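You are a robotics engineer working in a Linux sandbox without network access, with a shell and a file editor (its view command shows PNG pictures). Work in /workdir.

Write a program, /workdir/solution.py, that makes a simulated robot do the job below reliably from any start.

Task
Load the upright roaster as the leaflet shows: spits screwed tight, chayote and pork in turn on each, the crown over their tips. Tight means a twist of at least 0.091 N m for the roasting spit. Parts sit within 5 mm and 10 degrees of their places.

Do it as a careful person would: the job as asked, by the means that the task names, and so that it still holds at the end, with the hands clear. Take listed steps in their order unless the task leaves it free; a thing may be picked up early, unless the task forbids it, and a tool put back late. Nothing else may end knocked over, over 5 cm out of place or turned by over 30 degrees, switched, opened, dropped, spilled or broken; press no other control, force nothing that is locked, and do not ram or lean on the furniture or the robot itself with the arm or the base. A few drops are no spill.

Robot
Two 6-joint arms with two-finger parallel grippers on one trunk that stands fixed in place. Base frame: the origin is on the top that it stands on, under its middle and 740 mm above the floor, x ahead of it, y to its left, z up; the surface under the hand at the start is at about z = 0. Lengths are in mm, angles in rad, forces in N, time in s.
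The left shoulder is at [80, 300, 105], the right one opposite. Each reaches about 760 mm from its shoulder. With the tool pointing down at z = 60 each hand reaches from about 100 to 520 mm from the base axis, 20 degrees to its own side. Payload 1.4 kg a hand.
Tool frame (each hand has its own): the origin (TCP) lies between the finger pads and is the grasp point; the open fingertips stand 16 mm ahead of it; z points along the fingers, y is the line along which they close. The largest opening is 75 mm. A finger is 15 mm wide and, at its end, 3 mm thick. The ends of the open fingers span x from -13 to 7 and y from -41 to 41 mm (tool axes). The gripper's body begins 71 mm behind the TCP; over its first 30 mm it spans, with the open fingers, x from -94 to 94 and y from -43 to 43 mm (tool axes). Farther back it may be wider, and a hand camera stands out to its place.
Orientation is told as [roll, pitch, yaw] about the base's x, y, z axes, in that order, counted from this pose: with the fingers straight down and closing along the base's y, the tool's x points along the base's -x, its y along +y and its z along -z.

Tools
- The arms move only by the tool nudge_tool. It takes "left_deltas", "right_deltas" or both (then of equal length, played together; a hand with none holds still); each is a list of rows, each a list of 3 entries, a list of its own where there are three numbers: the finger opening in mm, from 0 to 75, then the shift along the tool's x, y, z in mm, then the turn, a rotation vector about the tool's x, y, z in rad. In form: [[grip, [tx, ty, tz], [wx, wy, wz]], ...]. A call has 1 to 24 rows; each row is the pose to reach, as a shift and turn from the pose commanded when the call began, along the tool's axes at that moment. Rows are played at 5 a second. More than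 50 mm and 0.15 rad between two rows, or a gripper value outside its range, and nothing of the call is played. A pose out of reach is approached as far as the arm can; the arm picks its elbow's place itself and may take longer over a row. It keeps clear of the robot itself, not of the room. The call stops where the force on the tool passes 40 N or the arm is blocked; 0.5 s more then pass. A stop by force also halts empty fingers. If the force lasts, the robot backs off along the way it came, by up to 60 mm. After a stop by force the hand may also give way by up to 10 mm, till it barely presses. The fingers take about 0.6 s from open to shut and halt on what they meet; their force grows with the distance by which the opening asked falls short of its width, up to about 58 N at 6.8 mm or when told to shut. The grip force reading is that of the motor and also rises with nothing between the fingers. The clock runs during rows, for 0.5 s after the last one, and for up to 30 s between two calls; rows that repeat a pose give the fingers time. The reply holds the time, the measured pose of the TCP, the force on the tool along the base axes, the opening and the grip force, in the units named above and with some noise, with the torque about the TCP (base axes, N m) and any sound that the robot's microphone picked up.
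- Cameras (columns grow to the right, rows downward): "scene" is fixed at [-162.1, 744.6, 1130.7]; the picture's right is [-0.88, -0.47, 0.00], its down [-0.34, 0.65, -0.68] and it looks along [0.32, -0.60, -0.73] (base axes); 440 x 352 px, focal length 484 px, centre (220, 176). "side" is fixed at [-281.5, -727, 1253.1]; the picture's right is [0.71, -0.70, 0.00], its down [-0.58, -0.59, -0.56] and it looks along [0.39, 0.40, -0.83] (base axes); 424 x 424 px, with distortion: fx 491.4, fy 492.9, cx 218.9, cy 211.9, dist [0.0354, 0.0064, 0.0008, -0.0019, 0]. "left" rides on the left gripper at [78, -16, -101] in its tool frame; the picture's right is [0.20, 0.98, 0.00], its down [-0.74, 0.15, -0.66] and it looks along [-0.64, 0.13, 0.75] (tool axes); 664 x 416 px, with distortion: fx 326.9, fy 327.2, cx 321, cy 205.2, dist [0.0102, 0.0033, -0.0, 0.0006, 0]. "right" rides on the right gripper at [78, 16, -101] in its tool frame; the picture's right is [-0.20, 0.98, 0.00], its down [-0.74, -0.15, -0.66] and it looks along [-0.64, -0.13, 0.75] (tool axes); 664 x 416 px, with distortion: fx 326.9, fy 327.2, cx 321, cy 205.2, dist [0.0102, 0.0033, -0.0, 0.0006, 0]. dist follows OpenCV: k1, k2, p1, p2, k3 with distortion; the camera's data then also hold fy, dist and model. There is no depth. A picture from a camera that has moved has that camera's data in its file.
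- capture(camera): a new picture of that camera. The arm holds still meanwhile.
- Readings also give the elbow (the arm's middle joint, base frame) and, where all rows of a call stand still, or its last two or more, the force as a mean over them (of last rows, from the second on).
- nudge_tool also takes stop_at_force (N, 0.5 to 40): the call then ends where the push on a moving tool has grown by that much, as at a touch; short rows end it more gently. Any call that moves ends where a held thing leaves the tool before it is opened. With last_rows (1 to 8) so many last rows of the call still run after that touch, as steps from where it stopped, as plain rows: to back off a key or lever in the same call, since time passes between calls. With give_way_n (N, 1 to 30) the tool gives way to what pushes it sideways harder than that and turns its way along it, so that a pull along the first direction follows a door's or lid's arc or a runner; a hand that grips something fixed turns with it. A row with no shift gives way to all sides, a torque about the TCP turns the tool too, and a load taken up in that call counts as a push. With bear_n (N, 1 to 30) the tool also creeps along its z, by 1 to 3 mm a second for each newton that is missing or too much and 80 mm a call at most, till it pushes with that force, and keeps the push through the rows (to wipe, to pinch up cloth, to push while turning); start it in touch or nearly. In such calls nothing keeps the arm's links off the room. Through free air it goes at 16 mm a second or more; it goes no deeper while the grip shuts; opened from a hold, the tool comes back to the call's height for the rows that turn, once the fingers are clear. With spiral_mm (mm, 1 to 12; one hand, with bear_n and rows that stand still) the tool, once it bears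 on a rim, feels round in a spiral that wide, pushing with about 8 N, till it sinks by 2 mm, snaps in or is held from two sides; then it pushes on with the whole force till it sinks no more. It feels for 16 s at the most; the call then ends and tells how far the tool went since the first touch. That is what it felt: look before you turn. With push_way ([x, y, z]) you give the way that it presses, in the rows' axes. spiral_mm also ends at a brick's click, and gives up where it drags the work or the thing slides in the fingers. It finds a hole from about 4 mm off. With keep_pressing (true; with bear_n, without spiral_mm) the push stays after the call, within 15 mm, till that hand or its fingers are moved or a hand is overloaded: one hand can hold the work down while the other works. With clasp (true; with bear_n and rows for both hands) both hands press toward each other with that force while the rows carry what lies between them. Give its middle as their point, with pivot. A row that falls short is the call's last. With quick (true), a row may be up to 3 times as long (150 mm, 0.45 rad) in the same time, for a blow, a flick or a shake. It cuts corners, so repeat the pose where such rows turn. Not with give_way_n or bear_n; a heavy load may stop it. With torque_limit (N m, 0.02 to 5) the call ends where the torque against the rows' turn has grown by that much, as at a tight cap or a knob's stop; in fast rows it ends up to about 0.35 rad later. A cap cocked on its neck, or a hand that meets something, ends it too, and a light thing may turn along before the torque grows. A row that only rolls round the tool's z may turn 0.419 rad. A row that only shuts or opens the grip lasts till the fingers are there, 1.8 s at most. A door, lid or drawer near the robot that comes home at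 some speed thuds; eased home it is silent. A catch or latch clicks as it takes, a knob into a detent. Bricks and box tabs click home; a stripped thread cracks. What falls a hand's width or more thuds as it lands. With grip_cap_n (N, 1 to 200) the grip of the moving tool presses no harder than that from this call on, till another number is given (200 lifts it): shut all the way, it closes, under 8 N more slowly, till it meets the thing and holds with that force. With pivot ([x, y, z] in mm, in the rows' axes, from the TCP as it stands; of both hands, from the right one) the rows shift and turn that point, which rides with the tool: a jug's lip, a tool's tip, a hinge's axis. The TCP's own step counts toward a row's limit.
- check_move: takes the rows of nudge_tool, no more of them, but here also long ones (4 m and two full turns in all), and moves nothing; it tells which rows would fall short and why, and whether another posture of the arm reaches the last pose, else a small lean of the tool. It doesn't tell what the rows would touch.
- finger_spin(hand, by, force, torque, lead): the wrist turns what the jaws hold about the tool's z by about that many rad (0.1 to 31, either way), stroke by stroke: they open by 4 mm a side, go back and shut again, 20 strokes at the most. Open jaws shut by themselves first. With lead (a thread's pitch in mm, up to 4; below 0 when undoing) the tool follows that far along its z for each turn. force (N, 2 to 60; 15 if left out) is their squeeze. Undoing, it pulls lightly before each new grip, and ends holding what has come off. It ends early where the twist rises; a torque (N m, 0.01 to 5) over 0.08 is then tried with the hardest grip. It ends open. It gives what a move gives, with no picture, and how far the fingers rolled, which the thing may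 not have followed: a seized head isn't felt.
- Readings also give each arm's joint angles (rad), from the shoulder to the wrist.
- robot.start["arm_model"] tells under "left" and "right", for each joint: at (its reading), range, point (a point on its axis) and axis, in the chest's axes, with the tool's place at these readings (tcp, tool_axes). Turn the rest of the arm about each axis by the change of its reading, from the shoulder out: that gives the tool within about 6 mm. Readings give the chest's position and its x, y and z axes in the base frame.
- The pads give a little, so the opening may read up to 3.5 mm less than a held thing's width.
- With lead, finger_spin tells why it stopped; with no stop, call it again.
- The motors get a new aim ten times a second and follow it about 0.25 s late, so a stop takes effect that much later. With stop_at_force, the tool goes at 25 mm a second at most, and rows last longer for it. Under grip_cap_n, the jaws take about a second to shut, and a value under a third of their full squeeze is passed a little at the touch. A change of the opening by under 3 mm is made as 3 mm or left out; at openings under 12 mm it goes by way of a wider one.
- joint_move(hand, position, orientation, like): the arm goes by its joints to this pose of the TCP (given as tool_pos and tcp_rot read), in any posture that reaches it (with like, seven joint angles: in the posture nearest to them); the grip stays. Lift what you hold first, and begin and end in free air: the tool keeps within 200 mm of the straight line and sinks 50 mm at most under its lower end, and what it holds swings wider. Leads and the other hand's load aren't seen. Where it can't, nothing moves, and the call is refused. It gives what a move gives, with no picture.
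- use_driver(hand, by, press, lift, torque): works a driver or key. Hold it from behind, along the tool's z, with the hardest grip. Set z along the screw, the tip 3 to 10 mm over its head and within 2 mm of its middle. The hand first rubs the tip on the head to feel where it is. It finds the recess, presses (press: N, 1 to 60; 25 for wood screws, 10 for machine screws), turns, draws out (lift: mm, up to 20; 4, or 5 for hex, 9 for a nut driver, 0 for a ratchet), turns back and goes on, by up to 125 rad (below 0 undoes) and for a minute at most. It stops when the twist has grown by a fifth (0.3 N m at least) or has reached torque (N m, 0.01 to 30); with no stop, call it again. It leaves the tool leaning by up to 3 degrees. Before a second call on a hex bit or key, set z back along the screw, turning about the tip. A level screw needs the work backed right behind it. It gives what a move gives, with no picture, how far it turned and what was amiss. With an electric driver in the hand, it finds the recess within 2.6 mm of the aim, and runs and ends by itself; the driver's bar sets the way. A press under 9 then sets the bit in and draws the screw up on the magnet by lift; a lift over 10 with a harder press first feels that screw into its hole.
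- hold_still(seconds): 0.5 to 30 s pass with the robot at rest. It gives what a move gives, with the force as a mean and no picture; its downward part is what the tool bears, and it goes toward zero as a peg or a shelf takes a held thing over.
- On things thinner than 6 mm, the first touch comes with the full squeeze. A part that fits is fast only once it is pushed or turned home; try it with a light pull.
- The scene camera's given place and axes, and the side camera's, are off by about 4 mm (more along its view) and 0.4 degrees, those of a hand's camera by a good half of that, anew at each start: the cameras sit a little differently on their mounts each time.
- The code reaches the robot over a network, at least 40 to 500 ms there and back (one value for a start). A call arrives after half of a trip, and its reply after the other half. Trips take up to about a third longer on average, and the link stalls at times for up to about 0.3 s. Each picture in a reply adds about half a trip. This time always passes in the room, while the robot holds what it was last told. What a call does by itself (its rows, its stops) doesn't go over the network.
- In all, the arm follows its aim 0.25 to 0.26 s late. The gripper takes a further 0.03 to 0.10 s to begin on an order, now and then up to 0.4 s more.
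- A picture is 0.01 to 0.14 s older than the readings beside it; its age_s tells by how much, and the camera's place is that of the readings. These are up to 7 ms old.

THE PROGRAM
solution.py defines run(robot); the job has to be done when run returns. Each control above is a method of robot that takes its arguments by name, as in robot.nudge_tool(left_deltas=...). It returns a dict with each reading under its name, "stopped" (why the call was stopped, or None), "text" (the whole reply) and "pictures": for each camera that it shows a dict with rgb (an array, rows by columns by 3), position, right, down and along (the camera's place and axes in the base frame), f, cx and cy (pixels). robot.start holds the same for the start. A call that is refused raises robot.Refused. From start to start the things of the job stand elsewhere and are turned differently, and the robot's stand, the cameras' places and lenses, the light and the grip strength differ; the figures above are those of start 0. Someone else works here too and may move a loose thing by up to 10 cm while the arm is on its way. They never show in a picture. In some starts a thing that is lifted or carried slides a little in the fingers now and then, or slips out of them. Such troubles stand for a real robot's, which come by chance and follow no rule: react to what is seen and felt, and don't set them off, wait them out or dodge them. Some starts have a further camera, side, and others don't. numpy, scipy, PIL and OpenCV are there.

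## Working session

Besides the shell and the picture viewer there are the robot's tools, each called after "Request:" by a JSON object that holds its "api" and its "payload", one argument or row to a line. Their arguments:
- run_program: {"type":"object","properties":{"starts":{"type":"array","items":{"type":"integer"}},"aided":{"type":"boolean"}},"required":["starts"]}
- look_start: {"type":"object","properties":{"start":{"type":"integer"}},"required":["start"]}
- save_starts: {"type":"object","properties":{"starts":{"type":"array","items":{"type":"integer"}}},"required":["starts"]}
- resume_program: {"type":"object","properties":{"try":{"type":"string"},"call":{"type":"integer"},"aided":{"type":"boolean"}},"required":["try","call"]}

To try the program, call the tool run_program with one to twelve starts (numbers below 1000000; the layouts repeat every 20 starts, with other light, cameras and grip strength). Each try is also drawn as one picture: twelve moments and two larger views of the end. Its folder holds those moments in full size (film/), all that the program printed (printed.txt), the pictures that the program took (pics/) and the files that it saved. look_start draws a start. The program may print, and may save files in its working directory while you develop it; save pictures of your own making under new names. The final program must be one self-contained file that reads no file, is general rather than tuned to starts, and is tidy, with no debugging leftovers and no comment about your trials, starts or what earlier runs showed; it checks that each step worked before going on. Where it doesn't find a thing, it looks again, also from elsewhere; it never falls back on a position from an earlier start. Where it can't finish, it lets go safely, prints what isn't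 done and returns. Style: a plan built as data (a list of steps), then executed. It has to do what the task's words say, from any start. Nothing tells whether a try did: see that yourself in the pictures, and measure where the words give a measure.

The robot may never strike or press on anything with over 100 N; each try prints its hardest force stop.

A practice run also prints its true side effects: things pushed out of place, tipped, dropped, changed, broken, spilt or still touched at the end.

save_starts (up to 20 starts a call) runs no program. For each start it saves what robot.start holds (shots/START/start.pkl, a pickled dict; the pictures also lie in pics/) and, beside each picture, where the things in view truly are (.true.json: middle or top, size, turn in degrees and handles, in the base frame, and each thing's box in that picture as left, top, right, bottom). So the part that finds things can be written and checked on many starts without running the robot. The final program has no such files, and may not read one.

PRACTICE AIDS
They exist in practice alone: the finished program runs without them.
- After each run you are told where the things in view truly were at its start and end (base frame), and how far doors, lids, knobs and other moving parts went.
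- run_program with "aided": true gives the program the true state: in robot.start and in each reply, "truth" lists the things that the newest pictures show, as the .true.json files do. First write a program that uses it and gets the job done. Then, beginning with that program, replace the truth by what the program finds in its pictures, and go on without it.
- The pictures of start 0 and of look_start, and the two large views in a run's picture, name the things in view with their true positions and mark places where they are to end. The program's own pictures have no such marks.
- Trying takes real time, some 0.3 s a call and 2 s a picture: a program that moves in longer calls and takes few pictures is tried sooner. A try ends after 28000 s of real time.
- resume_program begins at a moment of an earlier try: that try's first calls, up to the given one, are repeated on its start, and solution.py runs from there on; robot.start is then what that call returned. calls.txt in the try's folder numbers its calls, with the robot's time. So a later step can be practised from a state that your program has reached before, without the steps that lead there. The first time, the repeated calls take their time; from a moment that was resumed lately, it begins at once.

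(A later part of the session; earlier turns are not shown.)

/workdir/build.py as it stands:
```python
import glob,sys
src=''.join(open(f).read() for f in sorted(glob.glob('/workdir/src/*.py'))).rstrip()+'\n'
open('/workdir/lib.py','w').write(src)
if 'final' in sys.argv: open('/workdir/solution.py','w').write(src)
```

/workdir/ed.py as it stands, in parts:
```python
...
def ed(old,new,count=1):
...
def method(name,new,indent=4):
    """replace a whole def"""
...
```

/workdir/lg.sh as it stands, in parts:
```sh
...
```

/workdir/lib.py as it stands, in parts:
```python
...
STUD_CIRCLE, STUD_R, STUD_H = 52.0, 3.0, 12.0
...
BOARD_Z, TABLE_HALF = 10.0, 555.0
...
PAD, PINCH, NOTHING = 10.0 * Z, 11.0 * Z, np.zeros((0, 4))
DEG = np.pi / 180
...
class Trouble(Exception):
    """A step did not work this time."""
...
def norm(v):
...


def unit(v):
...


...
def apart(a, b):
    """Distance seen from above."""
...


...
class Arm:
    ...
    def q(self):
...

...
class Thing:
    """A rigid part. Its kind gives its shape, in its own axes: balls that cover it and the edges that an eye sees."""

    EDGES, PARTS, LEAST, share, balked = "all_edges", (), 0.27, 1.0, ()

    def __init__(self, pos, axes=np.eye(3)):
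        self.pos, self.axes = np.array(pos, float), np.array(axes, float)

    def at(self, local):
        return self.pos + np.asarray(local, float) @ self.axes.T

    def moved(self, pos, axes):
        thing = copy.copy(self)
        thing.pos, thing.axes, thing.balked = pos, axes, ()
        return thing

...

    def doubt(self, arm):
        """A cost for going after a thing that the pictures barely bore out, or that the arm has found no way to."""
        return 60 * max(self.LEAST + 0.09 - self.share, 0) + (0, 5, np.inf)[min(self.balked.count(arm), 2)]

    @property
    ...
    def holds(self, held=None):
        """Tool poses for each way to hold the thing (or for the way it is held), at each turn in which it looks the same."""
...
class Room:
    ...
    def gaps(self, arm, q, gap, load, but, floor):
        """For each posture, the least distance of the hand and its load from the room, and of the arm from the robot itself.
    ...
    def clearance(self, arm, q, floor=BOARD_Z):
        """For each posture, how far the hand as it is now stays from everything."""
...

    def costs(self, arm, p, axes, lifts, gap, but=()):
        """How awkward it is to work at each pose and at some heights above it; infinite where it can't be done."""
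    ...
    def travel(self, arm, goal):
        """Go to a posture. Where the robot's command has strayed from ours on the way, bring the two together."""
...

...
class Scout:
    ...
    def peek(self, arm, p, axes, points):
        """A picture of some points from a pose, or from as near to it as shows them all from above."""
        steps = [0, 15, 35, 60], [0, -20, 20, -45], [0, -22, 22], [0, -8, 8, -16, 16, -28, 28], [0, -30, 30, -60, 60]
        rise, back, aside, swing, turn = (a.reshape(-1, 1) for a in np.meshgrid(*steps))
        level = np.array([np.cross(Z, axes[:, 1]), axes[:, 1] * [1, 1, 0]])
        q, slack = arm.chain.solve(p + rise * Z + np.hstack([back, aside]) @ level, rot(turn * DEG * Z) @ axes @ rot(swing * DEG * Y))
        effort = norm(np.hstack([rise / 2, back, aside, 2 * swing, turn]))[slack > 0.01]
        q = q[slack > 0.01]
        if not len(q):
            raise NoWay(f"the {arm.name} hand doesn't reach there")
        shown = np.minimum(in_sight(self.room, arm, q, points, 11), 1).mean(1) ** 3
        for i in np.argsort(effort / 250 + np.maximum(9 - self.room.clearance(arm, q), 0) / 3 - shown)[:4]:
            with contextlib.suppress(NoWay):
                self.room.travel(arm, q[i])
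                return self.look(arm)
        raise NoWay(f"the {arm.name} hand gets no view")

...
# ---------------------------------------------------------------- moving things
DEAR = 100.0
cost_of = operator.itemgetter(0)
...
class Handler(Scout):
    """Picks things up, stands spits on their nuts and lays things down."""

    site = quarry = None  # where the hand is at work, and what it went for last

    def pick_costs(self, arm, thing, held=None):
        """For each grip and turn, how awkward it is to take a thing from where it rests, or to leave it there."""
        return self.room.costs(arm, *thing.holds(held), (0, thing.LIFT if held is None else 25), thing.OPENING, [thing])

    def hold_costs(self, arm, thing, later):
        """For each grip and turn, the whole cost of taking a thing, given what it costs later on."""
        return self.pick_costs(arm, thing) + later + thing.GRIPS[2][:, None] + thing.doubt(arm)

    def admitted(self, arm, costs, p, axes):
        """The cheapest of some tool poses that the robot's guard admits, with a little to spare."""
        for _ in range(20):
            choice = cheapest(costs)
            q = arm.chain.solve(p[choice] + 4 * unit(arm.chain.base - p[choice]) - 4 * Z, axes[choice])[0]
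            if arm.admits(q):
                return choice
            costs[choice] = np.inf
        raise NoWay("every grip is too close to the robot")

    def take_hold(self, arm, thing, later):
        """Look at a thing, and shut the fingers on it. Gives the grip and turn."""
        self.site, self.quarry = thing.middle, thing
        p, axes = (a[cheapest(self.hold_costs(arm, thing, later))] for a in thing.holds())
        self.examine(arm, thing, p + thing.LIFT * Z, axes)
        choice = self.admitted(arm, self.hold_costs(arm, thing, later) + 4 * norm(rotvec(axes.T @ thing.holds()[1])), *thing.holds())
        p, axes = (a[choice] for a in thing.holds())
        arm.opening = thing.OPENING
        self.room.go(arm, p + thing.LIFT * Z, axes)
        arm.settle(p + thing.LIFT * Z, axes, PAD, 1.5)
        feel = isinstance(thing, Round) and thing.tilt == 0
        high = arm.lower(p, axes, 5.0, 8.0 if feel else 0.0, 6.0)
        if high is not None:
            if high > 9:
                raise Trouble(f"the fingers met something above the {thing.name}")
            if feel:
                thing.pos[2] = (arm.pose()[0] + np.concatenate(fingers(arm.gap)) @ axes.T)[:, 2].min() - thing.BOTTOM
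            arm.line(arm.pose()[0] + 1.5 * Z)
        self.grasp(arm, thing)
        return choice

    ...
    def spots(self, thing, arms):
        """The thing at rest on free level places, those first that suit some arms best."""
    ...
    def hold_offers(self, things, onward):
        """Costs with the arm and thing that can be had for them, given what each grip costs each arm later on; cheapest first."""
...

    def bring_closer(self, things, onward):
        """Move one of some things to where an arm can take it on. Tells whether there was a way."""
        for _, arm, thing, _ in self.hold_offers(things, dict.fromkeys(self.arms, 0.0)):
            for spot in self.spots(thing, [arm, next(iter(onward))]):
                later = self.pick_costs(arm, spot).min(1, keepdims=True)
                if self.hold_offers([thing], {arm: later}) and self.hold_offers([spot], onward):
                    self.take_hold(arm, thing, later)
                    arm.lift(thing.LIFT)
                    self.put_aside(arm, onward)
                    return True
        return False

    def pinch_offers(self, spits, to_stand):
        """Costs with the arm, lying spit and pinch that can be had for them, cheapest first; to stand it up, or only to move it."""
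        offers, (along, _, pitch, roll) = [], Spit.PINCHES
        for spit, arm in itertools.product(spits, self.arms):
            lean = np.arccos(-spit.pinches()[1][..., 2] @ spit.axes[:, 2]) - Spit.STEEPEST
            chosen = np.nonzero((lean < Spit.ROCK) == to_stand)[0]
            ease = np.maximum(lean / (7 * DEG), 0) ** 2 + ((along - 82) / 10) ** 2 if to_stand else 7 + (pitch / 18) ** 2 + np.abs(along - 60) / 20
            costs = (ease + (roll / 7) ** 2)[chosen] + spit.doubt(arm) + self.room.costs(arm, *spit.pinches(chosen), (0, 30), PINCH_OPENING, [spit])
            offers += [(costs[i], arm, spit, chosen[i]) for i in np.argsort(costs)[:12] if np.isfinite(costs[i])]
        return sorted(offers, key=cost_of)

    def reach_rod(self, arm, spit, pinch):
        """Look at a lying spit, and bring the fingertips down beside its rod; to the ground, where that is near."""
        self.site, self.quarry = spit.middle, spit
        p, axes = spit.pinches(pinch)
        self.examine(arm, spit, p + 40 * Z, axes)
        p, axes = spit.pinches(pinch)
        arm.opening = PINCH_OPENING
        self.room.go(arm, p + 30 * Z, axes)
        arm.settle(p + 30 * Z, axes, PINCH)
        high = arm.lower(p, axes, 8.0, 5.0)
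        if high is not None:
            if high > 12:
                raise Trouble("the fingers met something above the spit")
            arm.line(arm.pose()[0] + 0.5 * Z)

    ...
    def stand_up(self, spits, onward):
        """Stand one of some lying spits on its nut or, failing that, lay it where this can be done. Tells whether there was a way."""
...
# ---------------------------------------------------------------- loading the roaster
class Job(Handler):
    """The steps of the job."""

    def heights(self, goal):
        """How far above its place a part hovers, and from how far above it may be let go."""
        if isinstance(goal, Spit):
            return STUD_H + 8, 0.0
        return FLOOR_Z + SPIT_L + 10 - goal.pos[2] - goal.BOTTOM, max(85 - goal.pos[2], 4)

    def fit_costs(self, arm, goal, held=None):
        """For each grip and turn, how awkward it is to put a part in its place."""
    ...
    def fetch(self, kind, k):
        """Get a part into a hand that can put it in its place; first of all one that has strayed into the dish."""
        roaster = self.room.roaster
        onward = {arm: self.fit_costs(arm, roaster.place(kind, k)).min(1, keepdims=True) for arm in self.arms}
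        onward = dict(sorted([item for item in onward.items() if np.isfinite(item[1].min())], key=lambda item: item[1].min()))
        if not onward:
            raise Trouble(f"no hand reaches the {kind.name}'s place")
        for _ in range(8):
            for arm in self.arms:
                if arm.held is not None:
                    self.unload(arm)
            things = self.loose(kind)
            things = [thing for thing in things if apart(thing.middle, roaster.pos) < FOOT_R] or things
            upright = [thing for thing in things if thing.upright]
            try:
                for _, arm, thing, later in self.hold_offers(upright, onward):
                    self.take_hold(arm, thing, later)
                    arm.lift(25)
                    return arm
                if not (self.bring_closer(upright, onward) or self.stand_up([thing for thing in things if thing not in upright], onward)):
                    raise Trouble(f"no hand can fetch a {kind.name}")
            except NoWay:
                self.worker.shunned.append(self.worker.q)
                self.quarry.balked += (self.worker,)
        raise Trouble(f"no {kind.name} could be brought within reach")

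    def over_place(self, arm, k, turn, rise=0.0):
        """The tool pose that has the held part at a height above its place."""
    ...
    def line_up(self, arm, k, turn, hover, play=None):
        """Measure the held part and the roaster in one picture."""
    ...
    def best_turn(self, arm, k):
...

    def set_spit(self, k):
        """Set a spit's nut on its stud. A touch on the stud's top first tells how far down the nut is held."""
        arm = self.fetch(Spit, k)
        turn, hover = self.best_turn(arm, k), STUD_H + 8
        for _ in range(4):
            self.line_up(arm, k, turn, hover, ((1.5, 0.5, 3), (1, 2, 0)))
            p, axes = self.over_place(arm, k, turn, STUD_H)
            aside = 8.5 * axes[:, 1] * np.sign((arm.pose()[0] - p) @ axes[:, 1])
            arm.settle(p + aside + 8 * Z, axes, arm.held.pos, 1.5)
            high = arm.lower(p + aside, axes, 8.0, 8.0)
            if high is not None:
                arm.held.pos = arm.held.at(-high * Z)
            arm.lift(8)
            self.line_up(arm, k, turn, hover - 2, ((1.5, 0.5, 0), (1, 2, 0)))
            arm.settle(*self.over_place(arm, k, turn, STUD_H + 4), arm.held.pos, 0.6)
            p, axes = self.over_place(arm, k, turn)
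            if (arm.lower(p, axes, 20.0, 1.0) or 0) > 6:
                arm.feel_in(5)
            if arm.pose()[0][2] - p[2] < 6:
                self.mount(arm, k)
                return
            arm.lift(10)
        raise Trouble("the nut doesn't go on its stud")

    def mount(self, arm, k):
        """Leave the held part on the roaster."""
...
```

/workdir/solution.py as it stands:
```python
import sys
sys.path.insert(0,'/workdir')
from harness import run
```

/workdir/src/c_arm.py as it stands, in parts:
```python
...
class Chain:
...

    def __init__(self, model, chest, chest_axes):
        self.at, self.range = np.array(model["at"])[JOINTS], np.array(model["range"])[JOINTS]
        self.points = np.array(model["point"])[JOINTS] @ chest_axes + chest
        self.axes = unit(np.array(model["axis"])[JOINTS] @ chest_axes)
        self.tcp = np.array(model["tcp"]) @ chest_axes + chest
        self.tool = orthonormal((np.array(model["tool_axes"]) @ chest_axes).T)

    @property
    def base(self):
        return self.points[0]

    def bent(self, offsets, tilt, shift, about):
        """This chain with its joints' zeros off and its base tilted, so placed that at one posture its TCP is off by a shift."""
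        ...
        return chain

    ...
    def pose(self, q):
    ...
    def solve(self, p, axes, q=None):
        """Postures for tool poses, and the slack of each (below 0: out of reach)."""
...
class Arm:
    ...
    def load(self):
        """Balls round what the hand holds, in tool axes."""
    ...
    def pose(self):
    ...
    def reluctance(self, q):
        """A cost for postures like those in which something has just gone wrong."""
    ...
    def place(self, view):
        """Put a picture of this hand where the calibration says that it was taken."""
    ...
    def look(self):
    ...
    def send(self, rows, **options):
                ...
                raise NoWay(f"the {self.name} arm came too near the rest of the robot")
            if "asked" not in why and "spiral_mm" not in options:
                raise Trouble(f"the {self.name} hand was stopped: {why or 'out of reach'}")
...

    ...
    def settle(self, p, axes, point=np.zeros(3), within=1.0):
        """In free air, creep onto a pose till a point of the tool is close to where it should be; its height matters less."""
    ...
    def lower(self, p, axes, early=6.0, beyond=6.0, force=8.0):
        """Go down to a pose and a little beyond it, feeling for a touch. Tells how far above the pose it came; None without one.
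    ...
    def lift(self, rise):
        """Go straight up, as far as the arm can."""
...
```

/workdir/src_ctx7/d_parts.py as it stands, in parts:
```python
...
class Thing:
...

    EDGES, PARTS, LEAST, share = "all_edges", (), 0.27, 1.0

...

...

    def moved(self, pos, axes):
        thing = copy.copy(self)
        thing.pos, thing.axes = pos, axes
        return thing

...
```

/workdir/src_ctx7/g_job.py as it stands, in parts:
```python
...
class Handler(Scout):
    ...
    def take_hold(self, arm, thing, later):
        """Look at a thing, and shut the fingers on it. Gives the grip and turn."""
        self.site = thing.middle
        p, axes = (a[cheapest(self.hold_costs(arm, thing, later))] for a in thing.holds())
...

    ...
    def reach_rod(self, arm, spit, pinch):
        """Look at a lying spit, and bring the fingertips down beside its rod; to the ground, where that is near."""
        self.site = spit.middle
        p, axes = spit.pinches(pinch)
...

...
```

View /workdir/v/a.png

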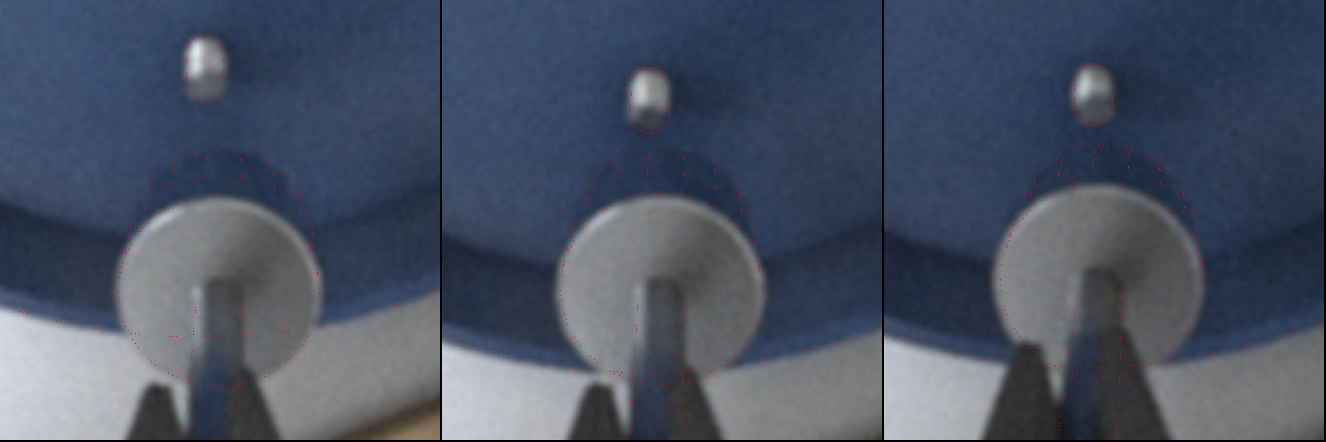

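```bash
cd /workdir && cat > t67.py <<'E'
"""relative aiming errors from the fit pickles"""
from harness import *
from collections import defaultdict
def tr(truth,key,c):
    L=[x for x in truth if key in x['name']]
    if not L: return None
    x=min(L,key=lambda x:norm(np.array(x['centre'])-c)); return x if norm(np.array(x['centre'])-c)<20 else None
def pairs(pat):
    for d in sorted(glob.glob(pat)):
        by=defaultdict(list)
        for f in sorted(glob.glob(d+'/fits/*.pkl')): by[f.split('/')[-1].split('_')[0]].append(f)
        for n,fs in by.items():
            if len(fs)==2 and 'roast' in fs[1]: yield d,n,[pickle.load(open(f,'rb')) for f in fs]
if __name__=='__main__':
  rows=[]
  for d,n,(A,B) in pairs('runs/0[45][08]_*'):
    t,v,ways,a,k,r,truth=A; ro=B[5]
    if not isinstance(r,Round): continue
    x=tr(truth,r.name.split()[0],r.pos); f=tr(truth,'foot',ro.at(11*Z))
    if not x or not f: continue
    j=np.argmin(apart(ro.at(ro.STUDS),r.pos)); sp=tr(truth,'spit',ro.at(ro.STUDS[j])+56*Z)
    if not sp: continue
    p,ax=v['tool']; F=np.array([unit(ax[:,0]*[1,1,0]),unit(ax[:,1]*[1,1,0]),Z])
    er=ro.at(ro.STUDS[j])+56*Z-sp['centre']; eh=r.pos-x['centre']; e0=t.pos-x['centre']
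    rows.append([*(F@(eh-er)),*(F@(e0-er)),*(F@(r.pos-t.pos)),type(r) is Pork,int(d[-2:]),int(n)])
  R=np.array(rows); np.set_printoptions(precision=2)
  for nm,m in (('chay',R[:,9]==0),('pork',R[:,9]==1)):
    print(nm,m.sum(),'after mean',R[m,:3].mean(0),'sd',R[m,:3].std(0),'before',R[m,3:6].mean(0),R[m,3:6].std(0),'moved',R[m,6:9].mean(0),R[m,6:9].std(0))
  print(np.corrcoef(R[:,[0,2,5,8]].T)); print(R[norm(R[:,:2])>2.6].round(1))
E
python3 t67.py; grep -c "bear_n" runs/0{48,50}*/log.txt | tr '\n' ' ' | sed 's/runs.//g; s/.log.txt//g'
```

```text
chay 65 after mean [0.11 0.16 0.03] sd [1.21 0.74 0.83] before [-1.21  0.05  0.89] [1.76 0.86 1.5 ] moved [ 1.33  0.11 -0.86] [1.73 0.29 1.11]
pork 58 after mean [-0.1   0.16 -0.09] sd [1.31 0.64 0.84] before [-1.69  0.32  0.39] [2.06 0.72 1.37] moved [ 1.59 -0.16 -0.48] [2.06 0.31 0.93]
[[ 1.    0.61  0.49 -0.2 ]
 [ 0.61  1.    0.71 -0.19]
 [ 0.49  0.71  1.   -0.83]
 [-0.2  -0.19 -0.83  1.  ]]
[[  -2.7    0.6   -2.1   -3.4    0.1   -1.9    0.7    0.6   -0.2    1.    64.  3702. ]
 [   2.5    1.6    1.6    0.6    1.5    2.6    1.8    0.1   -1.     0.    66.  3508. ]
 [  -4.5    2.1   -3.2   -0.2    2.1   -7.2   -4.4    0.     4.     0.    68.  2698. ]
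 [  -4.3    0.6   -1.8   -3.7    0.7    0.4   -0.6   -0.1   -2.2    1.    72.  3013. ]
 [   2.7   -0.2    0.5    1.4   -0.2    0.2    1.2    0.1    0.3    0.    76.  3747. ]
 [   3.4   -0.2   -3.     1.    -0.    -0.8    2.5   -0.2   -2.2    0.    67.  1005. ]
 [  -2.7   -1.2   -2.    -2.7   -0.2   -4.7    0.    -1.     2.7    1.    69.  1041. ]
 [   2.8    0.1    1.3   -1.     0.3    1.2    3.8   -0.2    0.1    1.    73.  1151. ]]
048_start61:0 048_start64:0 048_start65:0 048_start66:0 048_start67:0 048_start68:0 048_start72:0 048_start76:0 050_start67:0 050_start69:0 050_start70:1 050_start71:0 050_start73:0 050_start74:1 050_start75:2 050_start76:0 
```

```bash
cd /workdir && cat > t68.py <<'E'
from t67 import *
rows=[]
for d,n,(A,B) in pairs('runs/0[45][08]_*'):
    t,v,ways,a,k,r,truth=A; ro=B[5]
    if not isinstance(r,Spit) or len(ways)<5: continue
    x=tr(truth,'spit',r.at(56*Z))
    if not x: continue
    v=fat(v); row=[int(d[-2:]),int(n),(t.at(56*Z)-x['centre'])[2]]
    for s in (1,2,3.3):
        w=ways.copy(); w[2]*=s; o=lib.fit(t,[v],w,*a,**k); row+=[(o.at(56*Z)-x['centre'])[2],o.share*10]
    rows.append(row)
R=np.array(rows); print(len(R),R[:,2:].mean(0),R[:,2:].std(0)); print(R[np.abs(R[:,[2,3,5,7]]).max(1)>4])
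E
python3 t68.py
```

```text
35 [0.1 1.6 5.  2.3 5.  2.9 5. ] [3.  1.9 0.6 1.7 0.6 2.  0.6]
[[  61.  3357.    -0.6    2.4    4.6    4.1    4.6    4.7    4.6]
 [  65.  1181.     2.6    4.4    4.4    3.3    4.3    3.6    4.4]
 [  65.   243.     0.8    3.7    3.8    4.5    3.7    4.7    3.7]
 [  66.  1071.    -0.2    1.5    4.     2.5    3.9    6.1    3.7]
 [  76.  1989.     0.2    3.6    4.5    4.9    4.5    6.2    4.5]
 [  76.   742.     0.5    2.7    5.4    3.9    5.5    5.7    5.3]
 [  69.   570.    -1.4    1.     4.4    3.9    4.6    5.4    4.5]
 [  70.   237.    16.2    8.8    4.6    5.6    4.8    5.4    4.8]
 [  71.   244.     1.2    3.2    5.9    4.4    5.9    4.7    5.9]
 [  76.   237.     1.4    3.8    4.2    5.7    4.1    8.2    4.1]]
```

```bash
cd /workdir && cat > e9.py <<'E'
from ed import *
method('set_spit','''    def gauge_nut(self, arm, k, turn):
        """Touch the stud's top with the underside of the nut, to tell how far down that is held. Tells whether it touched."""
        self.line_up(arm, k, turn, STUD_H + NUT_HOVER, ((1.5, 0.5, 6), (1, 2, 0)))
        p, axes = self.over_place(arm, k, turn, STUD_H)
        p = p + 8.5 * axes[:, 1] * np.sign((arm.pose()[0] - p) @ axes[:, 1])
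        arm.settle(p + NUT_HOVER * Z, axes, arm.held.pos, 1.5)
        high = arm.lower(p, axes, 10.0, 8.0)
        if high is not None:
            arm.held.pos = arm.held.at(-high * Z)
        arm.lift(8)
        return high is not None

    def find_stud(self, arm, k, turn):
        """Lower the nut where the stud is seen and then close by, till it sinks onto it. Tells whether it did."""
        self.line_up(arm, k, turn, STUD_H + 6, ((1.5, 0.5, 0), (1, 2, 0)))
        aim, axes = self.over_place(arm, k, turn)
        for shift in NUT_SEARCH:
            p = aim + (axes[:, :2] @ shift) * [1, 1, 0]
            arm.settle(p + (STUD_H + 4) * Z, axes, arm.held.pos, 0.6)
            if (arm.lower(p, axes, 20.0, 1.0) or 0) < 6:
                return True
            arm.lift(4)
        return False

    def set_spit(self, k):
        """Set a spit's nut on its stud."""
        arm = self.fetch(Spit, k)
        turn = self.best_turn(arm, k)
        for _ in range(4):
            if self.gauge_nut(arm, k, turn) and self.find_stud(arm, k, turn):
                return self.mount(arm, k)
        raise Trouble("the nut doesn't go on its stud")
''')
method('feel_in','')
ed('''if "asked" not in why and "spiral_mm" not in options:''','''if "asked" not in why:''')
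ed('return STUD_H + 8, 0.0','return STUD_H + NUT_HOVER, 0.0')
ed('''class Job(Handler):''','''NUT_HOVER = 13.0
NUT_SEARCH = (0, 0), (-1.7, 0), (1.7, 0), (-0.8, 1.5), (-0.8, -1.5), (0.8, 1.5), (0.8, -1.5), (-3.2, 0), (3.2, 0)


class Job(Handler):''')
E
python3 e9.py; grep -n -B3 -A3 "def lift" src/c_arm.py | head -12; python3 build.py; ./lg.sh 050_start71 15 | head -24 | grep -v "^ *[0-9.]* stock pork"; grep -n "check" runs/050_start76/log.txt | sed 's/  */ /g' | awk -F'[ :]' '$2>1399 && $2<1440' | cut -c1-220
```

```text
307-                break
308-        return heights[-1]
309-
310:    def lift(self, rise):
311-        """Go straight up, as far as the arm can."""
312-        p, axes = self.pose()
313-        rises = np.linspace(0, rise, 12)
1624.0 === step 15 put a chayote round on spit 3 (layer 3) call 907
1624.0 > slip_on Chayote 2
1624.0 > fetch Chayote 2
1624.0 > take_hold left chayo@[160.6 274.8 8.5] tilt0 yaw0 arr
1624.0 > examine left chayo@[160.6 274.8 8.5] tilt0 yaw0 [160.6 271.4 45.9] arr
1629.5 fit 911_068_chayo chayo@[160.7 275.6 8.5] tilt0 yaw0 moved [0.1 0.8 0.] turn [0. 0. 0.] share 0.53 vs truth [-4.3 3.6 -0.5] tilt0 yaw57
1629.5 < take_hold TROUBLE no grip is within reach
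1629.5 > take_hold left chayo@[160.7 275.6 8.5] tilt0 yaw0 arr
1629.5 > examine left chayo@[160.7 275.6 8.5] tilt0 yaw0 [160. 273.1 46.2] arr
1636.3 fit 922_069_chayo chayo@[160.5 274.3 8.5] tilt0 yaw0 moved [-0.2 -1.4 0.] turn [0. 0. 0.] share 0.58 vs truth [-4.5 2.3 -0.5] tilt0 yaw57
1636.3 < take_hold TROUBLE no grip is within reach
1636.3 > bring_closer [chayo@[160.5 274.3 8.5] tilt0 yaw0] {right,left}
1636.3 < bring_closer False
1636.3 > stand_up [] {right,left}
1636.3 < stand_up False
1636.3 < fetch TROUBLE no hand can fetch a chayote round
1636.3 < slip_on TROUBLE no hand can fetch a chayote round
1636.3 > recover
1645.2 > look_round [160.7 275.6 0.]
1668.5 > restock [view940,view944,view948] [160.7 275.6 0.] 130.00
1668.5 stock chayo@[162.3 274.9 8.5] tilt0 yaw0 share 0.51 vs truth [-2.7 2.9 -0.5] tilt0 yaw57
1668.5 > slip_on Chayote 2
1668.5 > fetch Chayote 2
1668.5 > take_hold left chayo@[162.3 274.9 8.5] tilt0 yaw0 arr
1378:1404.7 #963 check 1 1 left hand would fall short: row 1 (row 1: the arm would meet the robot's body; short by 11.0 mm and 0.035 rad; no clear posture reaches the last pose from here; it does with the tool turned by 
1379:1404.7 #964 check 2 1 left hand would fall short: row 1 (row 1: the arm would meet the robot's body; short by 16.0 mm and 0.035 rad; no clear posture reaches the last pose from here; it does with the tool turned by 
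1380:1404.7 #965 check 3 1 left hand would fall short: row 1 (row 1: the arm would meet the robot's body; short by 3.0 mm and 0.0 rad; no clear posture reaches the last pose from here; it does with the tool turned by [-0
1410:1424.3 #988 check 1 1 left hand would fall short: row 1 (row 1: the arm would meet the robot's body; short by 6.0 mm and 0.122 rad; no clear posture reaches the last pose from here; it does with the tool turned by [
1416:1434.9 #994 check 1 1 left hand would fall short: row 1 (row 1: the arm would meet the robot's body; short by 38.0 mm and 2.862 rad; no clear posture reaches the last pose from here; it does with the tool turned by 
1417:1434.9 #995 check 2 1 left hand would fall short: row 1 (row 1: the arm would meet the robot's body; short by 22.0 mm and 1.728 rad; no clear posture reaches the last pose from here; it does with the tool turned by 
1418:1434.9 #996 check 3 1 left hand would fall short: row 1 (row 1: the arm would meet the robot's body; short by 45.0 mm and 0.262 rad; no clear posture reaches the last pose from here; it does with the tool turned by 
```

```bash
cd /workdir && ./lg.sh 050_start71 15 | sed -n 25,70p | grep -v "^ *[0-9.]* stock pork" | head -34;  grep "check" runs/050_start71/log.txt | sed 's/  */ /g; s/left hand would fall short: row 1 (row 1: //; s/the last pose//g' | awk '$1>1620' | cut -c1-200 | head -14
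```

```text
1668.5 > examine left chayo@[162.3 274.9 8.5] tilt0 yaw0 [161. 270.1 45.2] arr
1682.3 fit 963_070_chayo chayo@[161. 275.5 8.5] tilt0 yaw0 moved [-1.3 0.5 0.] turn [0. 0. 0.] share 0.56 vs truth [-4. 3.5 -0.5] tilt0 yaw57
1682.3 < take_hold TROUBLE no grip is within reach
1682.3 > take_hold left chayo@[161. 275.5 8.5] tilt0 yaw0 arr
1682.3 > examine left chayo@[161. 275.5 8.5] tilt0 yaw0 [159.7 270.6 45.2] arr
1688.7 fit 974_071_chayo chayo@[161. 275. 8.5] tilt0 yaw0 moved [-0. -0.5 0.] turn [0. 0. 0.] share 0.56 vs truth [-4. 3. -0.5] tilt0 yaw57
1688.7 < take_hold TROUBLE no grip is within reach
1688.7 > bring_closer [chayo@[161. 275. 8.5] tilt0 yaw0] {right,left}
1688.7 < bring_closer False
1688.7 > stand_up [] {right,left}
1688.7 < stand_up False
1688.7 < fetch TROUBLE no hand can fetch a chayote round
1688.7 < slip_on TROUBLE no hand can fetch a chayote round
1688.7 > recover
1696.2 > look_round [161. 275.5 0.]
1722.3 > restock [view989,view993,view997] [161. 275.5 0.] 130.00
1722.3 stock chayo@[159.9 276.6 8.5] tilt0 yaw0 share 0.65 vs truth [-5.1 4.6 -0.5] tilt0 yaw57
1722.3 > slip_on Chayote 2
1722.3 > fetch Chayote 2
1722.3 > take_hold left chayo@[159.9 276.6 8.5] tilt0 yaw0 arr
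1722.3 > examine left chayo@[159.9 276.6 8.5] tilt0 yaw0 [162.4 277.2 46.2] arr
1729.9 fit 1009_072_chayo chayo@[159.3 276.6 8.5] tilt0 yaw0 moved [-0.6 0.1 0.] turn [0. 0. 0.] share 0.63 vs truth [-5.7 4.6 -0.5] tilt0 yaw57
1734.6 < settle [0.5 -0.4 -0.]
1741.9 < lower 2.25
1743.2 > grasp left chayo@[159.3 276.6 11.9] tilt0 yaw0
1746.3 < take_hold [3,1]
1748.2 < fetch left
1748.2 > thread left 2
1748.2 > line_up left 2 11 66.00
1762.8 fit 1031_073_chayo chayo@[295.4 -88.2 135.6] tilt3 yaw166 moved [0.7 -0.1 -1.9] turn [-0.1 2.7 -0.] share 0.67 vs truth [-0.6 1.8 -0.4] tilt1 yaw-139
1762.8 fit 1031_074_roast roast@[342.6 -41.2 0.] tilt0 yaw1 moved [1. 0.7 0.] turn [0. 0. 0.5] share 0.61 vs truth [-1.4 1.8 0.] tilt0 yaw-90
1766.0 < settle [-0.1 -0.3 -0.5]
1770.5 fit 1034_075_chayo chayo@[317.2 -86.9 114.6] tilt1 yaw166 moved [0. -0.3 -0.1] turn [-0.6 -0.7 -0.] share 0.61 vs truth [0.2 3.1 0.6] tilt3 yaw-140
1774.1 < thread None
1629.5 #912 check 1 1 the arm would meet the robot's body; short by 5.0 mm and 0.0 rad; no clear posture reaches  from here; it does with the tool turned by [0.0, 0.244, 0.087] rad about the base axes
1629.5 #913 check 2 1 the arm would meet the robot's body; short by 7.0 mm and 0.017 rad; no clear posture reaches  from here; it does with the tool turned by [0.0, 0.244, 0.105] rad about the base ax
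1629.5 #914 check 3 1 the arm would meet the robot's body; short by 12.0 mm and 0.017 rad; no clear posture reaches  from here; it does with the tool turned by [0.0, 0.262, 0.07] rad about the base ax
1636.3 #923 check 1 1 the arm would meet the robot's body; short by 28.0 mm and 0.0 rad; no clear posture reaches  from here; it does with the tool turned by [0.14, 0.489, 0.14] rad about the base axe
1636.3 #924 check 2 1 the arm would meet the robot's body; short by 27.0 mm and 0.052 rad; no clear posture reaches  from here; it does with the tool turned by [0.122, 0.471, 0.175] rad about the base
1636.3 #925 check 3 1 the arm would meet the robot's body; short by 24.0 mm and 0.087 rad; no clear posture reaches  from here; it does with the tool turned by [0.122, 0.454, 0.209] rad about the base
1668.5 #957 check 1 1 the arm would meet the robot's body; short by 67.0 mm and 2.566 rad; another posture of the arm reaches )
1682.3 #964 check 1 1 the arm would meet the robot's body; short by 29.0 mm and 0.0 rad; no clear posture reaches  from here; it does with the tool turned by [0.122, 0.436, 0.244] rad about the base a
1682.3 #965 check 2 1 the arm would meet the robot's body; short by 12.0 mm and 0.052 rad; no clear posture reaches  from here; it does with the tool turned by [0.0, 0.244, 0.105] rad about the base a
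1682.3 #966 check 3 1 the arm would meet the robot's body; short by 28.0 mm and 0.035 rad; no clear posture reaches  from here; it does with the tool turned by [0.122, 0.454, 0.209] rad about the base
1688.7 #975 check 1 1 the arm would meet the robot's body; short by 29.0 mm and 0.0 rad; no clear posture reaches  from here; it does with the tool turned by [0.122, 0.436, 0.244] rad about the base a
1688.7 #976 check 2 1 the arm would meet the robot's body; short by 38.0 mm and 0.175 rad; no clear posture reaches  from here)
1688.7 #977 check 3 1 the arm would meet the robot's body; short by 12.0 mm and 0.052 rad; no clear posture reaches  from here; it does with the tool turned by [0.0, 0.244, 0.105] rad about the base a
1748.2 #1023 check 1 1 joint 6 at its end (1 is at the shoulder); short by 234.0 mm and 1.658 rad; another posture of the arm reaches )
```

```bash
cd /workdir && grep -h "calibrated left" runs/050_start7[16]/log.txt | sed 's/  */ /g; s/\[ /[/g; s/roast.*offsets//'; cat x_self.py; cat > t69.py <<'E'
from t62 import *
job,tr,f=load('050_start71',15); arm=job.arms[0]; print(arm.chain.base)
t=[t for t in job.room.things if type(t) is Chayote][0]; t.pos=np.array([160.7,275.6,8.5])
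later=job.fit_costs(arm,job.room.roaster.place(Chayote,2)).min(1,keepdims=True); print(later.T)
c=job.pick_costs(arm,t); ch=arm.chain
for i in np.argsort(c.ravel())[:22]:
    g,k=np.unravel_index(i,c.shape); p,a=(x[g,k] for x in t.holds()); q,s=ch.solve(p,a)
    g1=job.room.gaps(arm,q,54,NOTHING,[t],None)[0]; arm.chain=arm.nominal; g2=job.room.gaps(arm,q,54,NOTHING,[t],None)[0]; arm.chain=ch
    print('pitch',-30+5*g,'turn',15*k,'cost %.1f later %.1f'%(c[g,k],later[g,0]),q/DEG,'slack %.2f own %.0f nominal %.0f'%(s,g1[1],g2[1]))
E
python3 t69.py
```

```text
 174.9 calibrated left 10 misfit 0.58  [-1.1 0.2 -0.1 1.9 -2.6 -0.3]
 112.6 calibrated left 10 misfit 0.41  [-0.9 -0.1 -0.6 -3.6 -0.3 2. ]
from lib import *
import pickle
def main(job,log,S):
    arm=job.arms[0]; rb=job.link.robot.r; out=[]
    p0,a0=arm.nominal.pose(arm.q)
    for r in (85,100,115):
        ring=Chayote(at_height(arm.chain.base+r*X,8.5))
        for pitch in range(-30,41,10):
            for yaw in range(-180,180,15):
                axes=tool_axes(yaw*DEG,pitch*DEG); p=ring.pos-axes@PAD
                q,s=arm.chain.solve(p,axes); e=norm(arm.chain.pose(q)[0]-p)
                if e>1 or not ((q>arm.chain.range[:,0])&(q<arm.chain.range[:,1])).all(): out.append((r,pitch,yaw,q,'ik')); continue
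                w=arm.chain.links(q)[3][4]; o=heading(bearing(w-arm.chain.base))
                rows=[[54.0,((x-p0)@a0).tolist(),rotvec(a0.T@axes).tolist()] for x in (p+150*o+50*Z,p+30*Z,p)]
                try: t=rb.check_move(left_deltas=rows)['text']
                except Exception as e: t='EXC %s'%e
                out.append((r,pitch,yaw,q,t))
    pickle.dump((arm.nominal,out),open('self.pkl','wb'))
[ 63.2 305.3  64.5]
[[1.1 1.2 1.3 1.6 inf inf inf inf inf inf 2.4 1.4 1.1 0.9 0.8]]
pitch -10 turn 30 cost 5.1 later inf [ -2.1 -15.6 146.1  57.   87.2  26.6] slack 0.13 own 19 nominal 19
pitch -5 turn 30 cost 5.6 later inf [  0.5 -21.6 148.2  56.2  89.2  29.5] slack 0.10 own 16 nominal 19
pitch 0 turn 30 cost 7.1 later inf [  3.5 -27.5 150.2  55.7  91.7  32.7] slack 0.06 own 12 nominal 19
pitch 5 turn 30 cost 10.8 later inf [  7.4 -33.4 152.   55.6  94.6  36.5] slack 0.03 own 8 nominal 15
pitch -10 turn 45 cost 11.0 later inf [ -8.1 -18.5 148.1  57.2  85.9  35.6] slack 0.10 own 7 nominal 14
pitch -25 turn 270 cost 11.4 later 1.2 [ 56.6  -5.7 145.2  58.9 105.6 -32. ] slack 0.15 own 6 nominal 14
pitch -20 turn 270 cost 11.7 later 1.3 [ 54.  -11.5 146.9  58.3 103.6 -35.4] slack 0.13 own 5 nominal 13
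pitch -5 turn 45 cost 12.5 later inf [ -4.6 -24.2 149.7  56.9  88.6  39.5] slack 0.07 own 5 nominal 11
pitch -10 turn 15 cost 13.0 later inf [  4.1 -13.6 144.6  56.9  88.6  17.9] slack 0.15 own 3 nominal 1
pitch -30 turn 255 cost 13.0 later 1.1 [ 67.6  -4.9 147.8  58.6 110.  -34.6] slack 0.13 own 4 nominal 8
pitch -15 turn 270 cost 13.3 later 1.6 [ 50.9 -17.2 148.4  57.9 101.3 -39.1] slack 0.10 own 3 nominal 11
pitch -25 turn 255 cost 13.5 later 1.2 [ 64.8 -10.9 149.2  58.3 108.  -38.5] slack 0.11 own 3 nominal 7
pitch -20 turn 255 cost 14.3 later 1.3 [ 61.5 -16.8 150.4  58.2 105.7 -42.8] slack 0.09 own 2 nominal 6
pitch -5 turn 15 cost 14.8 later inf [  5.7 -19.7 147.1  55.8  90.   19.8] slack 0.11 own 1 nominal 0
pitch 0 turn 285 cost 14.9 later inf [ 33.7 -29.7 150.9  56.7  91.6 -42.1] slack 0.05 own 3 nominal 8
pitch -10 turn 270 cost 15.2 later inf [ 47.1 -22.6 149.8  57.7  98.6 -43.4] slack 0.08 own 1 nominal 8
pitch 0 turn 45 cost 15.2 later inf [ -0.3 -29.6 151.2  56.9  91.7  43.8] slack 0.05 own 2 nominal 8
pitch -15 turn 255 cost 15.4 later 1.6 [ 57.4 -22.3 151.4  58.4 102.9 -47.6] slack 0.06 own 1 nominal 5
pitch -5 turn 285 cost 16.4 later inf [ 37.9 -24.4 149.3  56.8  94.7 -37.9] slack 0.08 own 1 nominal 7
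pitch 0 turn 15 cost 16.6 later inf [  7.8 -26.  149.4  55.   91.6  22. ] slack 0.08 own -1 nominal -1
pitch -10 turn 255 cost 16.6 later inf [ 52.5 -27.5 152.3  58.7  99.7 -52.9] slack 0.04 own 0 nominal 5
pitch -5 turn 270 cost 17.4 later inf [ 42.6 -27.8 151.   57.8  95.3 -48.1] slack 0.05 own -1 nominal 6
```

```bash
cd /workdir && cat > e9.py <<'E'
from ed import *
ed('share, balked = "all_edges", (), 0.27, 1.0, ()','share = "all_edges", (), 0.27, 1.0')
ed('thing.pos, thing.axes, thing.balked = pos, axes, ()','thing.pos, thing.axes = pos, axes')
ed('''    def doubt(self, arm):
        """A cost for going after a thing that the pictures barely bore out, or that the arm has found no way to."""
        return 60 * max(self.LEAST + 0.09 - self.share, 0) + (0, 5, np.inf)[min(self.balked.count(arm), 2)]
''','''    @property
    def doubt(self):
        """A cost for going after a thing that the pictures barely bore out."""
        return 60 * max(self.LEAST + 0.09 - self.share, 0)
''')
ed('thing.doubt(arm)','thing.doubt'); ed('spit.doubt(arm)','spit.doubt')
ed('self.site, self.quarry = thing.middle, thing','self.site = thing.middle')
ed('self.site, self.quarry = spit.middle, spit','self.site = spit.middle')
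ed('site = quarry = None  # where the hand is at work, and what it went for last','site = None  # where the hand is at work')
ed('''                self.quarry.balked += (self.worker,)
''','')
ed('''            costs[choice] = np.inf
''','''            costs[choice] = np.inf
            arm.shunned.append(q)
''')
ed('DEAR = 100.0','DETOUR, DEAR = 7.0, 100.0')
ed('''    def bring_closer(self, things, onward):
        """Move one of some things to where an arm can take it on. Tells whether there was a way."""
        for _, arm, thing, _ in self.hold_offers(things, dict.fromkeys(self.arms, 0.0)):
            for spot in self.spots(thing, [arm, next(iter(onward))]):
                later = self.pick_costs(arm, spot).min(1, keepdims=True)
                if self.hold_offers([thing], {arm: later}) and self.hold_offers([spot], onward):
''','''    def bring_closer(self, things, onward, direct):
        """Move one of some things to where an arm can take it on, if that is cheaper than the direct way. Tells whether it was."""
        for cost, arm, thing, _ in self.hold_offers(things, dict.fromkeys(self.arms, DETOUR)) if direct > DETOUR else ():
            for spot in self.spots(thing, [arm, next(iter(onward))]) if cost < direct else ():
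                later = self.pick_costs(arm, spot).min(1, keepdims=True)
                if self.hold_costs(arm, thing, later + DETOUR).min() < direct and self.hold_offers([spot], onward):
''')
ed('''            try:
                for _, arm, thing, later in self.hold_offers(upright, onward):
                    self.take_hold(arm, thing, later)
                    arm.lift(25)
                    return arm
                if not (self.bring_closer(upright, onward) or self.stand_up([thing for thing in things if thing not in upright], onward)):
                    raise Trouble(f"no hand can fetch a {kind.name}")
''','''            cost, arm, thing, later = (self.hold_offers(upright, onward) or [(np.inf, None, None, None)])[0]
            try:
                if self.bring_closer(upright, onward, cost):
                    continue
                if thing is not None:
                    self.take_hold(arm, thing, later)
                    arm.lift(25)
                    return arm
                if not self.stand_up([thing for thing in things if thing not in upright], onward):
                    raise Trouble(f"no hand can fetch a {kind.name}")
''')
ed('''        for i in np.argsort(effort / 250 + np.maximum(9 - self.room.clearance(arm, q), 0) / 3 - shown)[:4]:
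            with contextlib.suppress(NoWay):
                self.room.travel(arm, q[i])
                return self.look(arm)
''','''        cramp = np.maximum([9, 30] - self.room.gaps(arm, q, max(arm.gap, arm.opening), arm.load, (), BOARD_Z), 0) @ [1 / 3, 1 / 25]
        for _ in range(6):
            with contextlib.suppress(NoWay):
                self.room.travel(arm, q[np.argmin(effort / 250 + cramp + arm.reluctance(q) / 25 - shown)])
                return self.look(arm)
''')
E
python3 e9.py; python3 build.py; cat > t69.py <<'E'
from t62 import *
for run,pos in (('050_start71',(160.7,275.6,8.5)),('050_start76',(149,376,8.5)),('048_start76',(145,303.5,8.5)),('048_start67',(137,245,8.5))):
    job,tr,f=load(run,15); t=[t for t in job.room.things if type(t) is Chayote][0]; t.pos=np.array(pos); c=time.process_time()
    onward={arm: job.fit_costs(arm, job.room.roaster.place(Chayote, 2)).min(1, keepdims=True) for arm in job.arms}
    onward={a:l for a,l in onward.items() if np.isfinite(l.min())}
    print(run,[('%.1f'%o[0],o[1].name) for o in job.hold_offers([t],onward)],[('%.1f'%o[0],o[1].name) for o in job.hold_offers([t],dict.fromkeys(job.arms,DETOUR))],'%.1fs'%(time.process_time()-c))
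job,tr,f=load('050_start69',5); t,v,*_=pickle.load(open('runs/050_start69/fits/506_020_spit.pkl','rb')); print(job.room.gaps(job.arms[0],v['q'],6,NOTHING,(),None))
E
python3 t69.py
```

```text
050_start71 [('15.3', 'left')] [('13.1', 'left')] 0.4s
050_start76 [('4.3', 'left')] [('8.5', 'left')] 0.5s
048_start76 [('13.6', 'left')] [('10.5', 'left')] 0.4s
048_start67 [] [('14.4', 'left')] 0.4s
[[ 33.6 -25.5]]
```

```bash
cd /workdir && ls && cat cfg.json && cat solution.py | head -30 && wc -l src/* && python3 build.py && wc -l lib.py
```

```text
__pycache__
build.py
cal.py
cal2.py
cal3.py
cfg.json
collect.py
dev.py
ds.py
e1.py
e2.py
e3.py
e4.py
e5.py
e6.py
e7.py
e8.py
e9.py
ed.py
exp.py
fing.py
fits.py
harness.py
last.sh
lg.sh
lib.py
mont.py
pics
pinches.py
runs
shots
solution.py
src
src_ctx7
start0
stub.py
sumr.sh
t1.py
t10.py
t11.py
t12.py
t13.py
t14.py
t15.py
t16.py
t17.py
t18.py
t19.py
t2.py
t20.py
t21.py
t22.py
t23.py
t24.py
t25.py
t26.py
t27.py
t3.py
t30.py
t31.py
t32.py
t4.py
t40.py
t41.py
t42.py
t43.py
t5.py
t50.py
t51.py
t52.py
t53.py
t54.py
t55.py
t56.py
t57.py
t58.py
t59.py
t6.py
t60.py
t61.py
t62.py
t63.py
t64.py
t65.py
t66.py
t67.py
t68.py
t69.py
t7.py
t8.py
t9.py
tr.sh
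up.py
up8.py
v
x_fric.py
x_pinch.py
x_route.py
x_self.py
x_tq.py
{"stock":1}
import sys
sys.path.insert(0,'/workdir')
from harness import run
   122 src/a_base.py
   170 src/b_view.py
   351 src/c_arm.py
   155 src/d_foot.py
   361 src/d_parts.py
   153 src/d_stock.py
   144 src/e_room.py
    70 src/f_cal.py
   666 src/g_job.py
  2192 total
2192 lib.py
```

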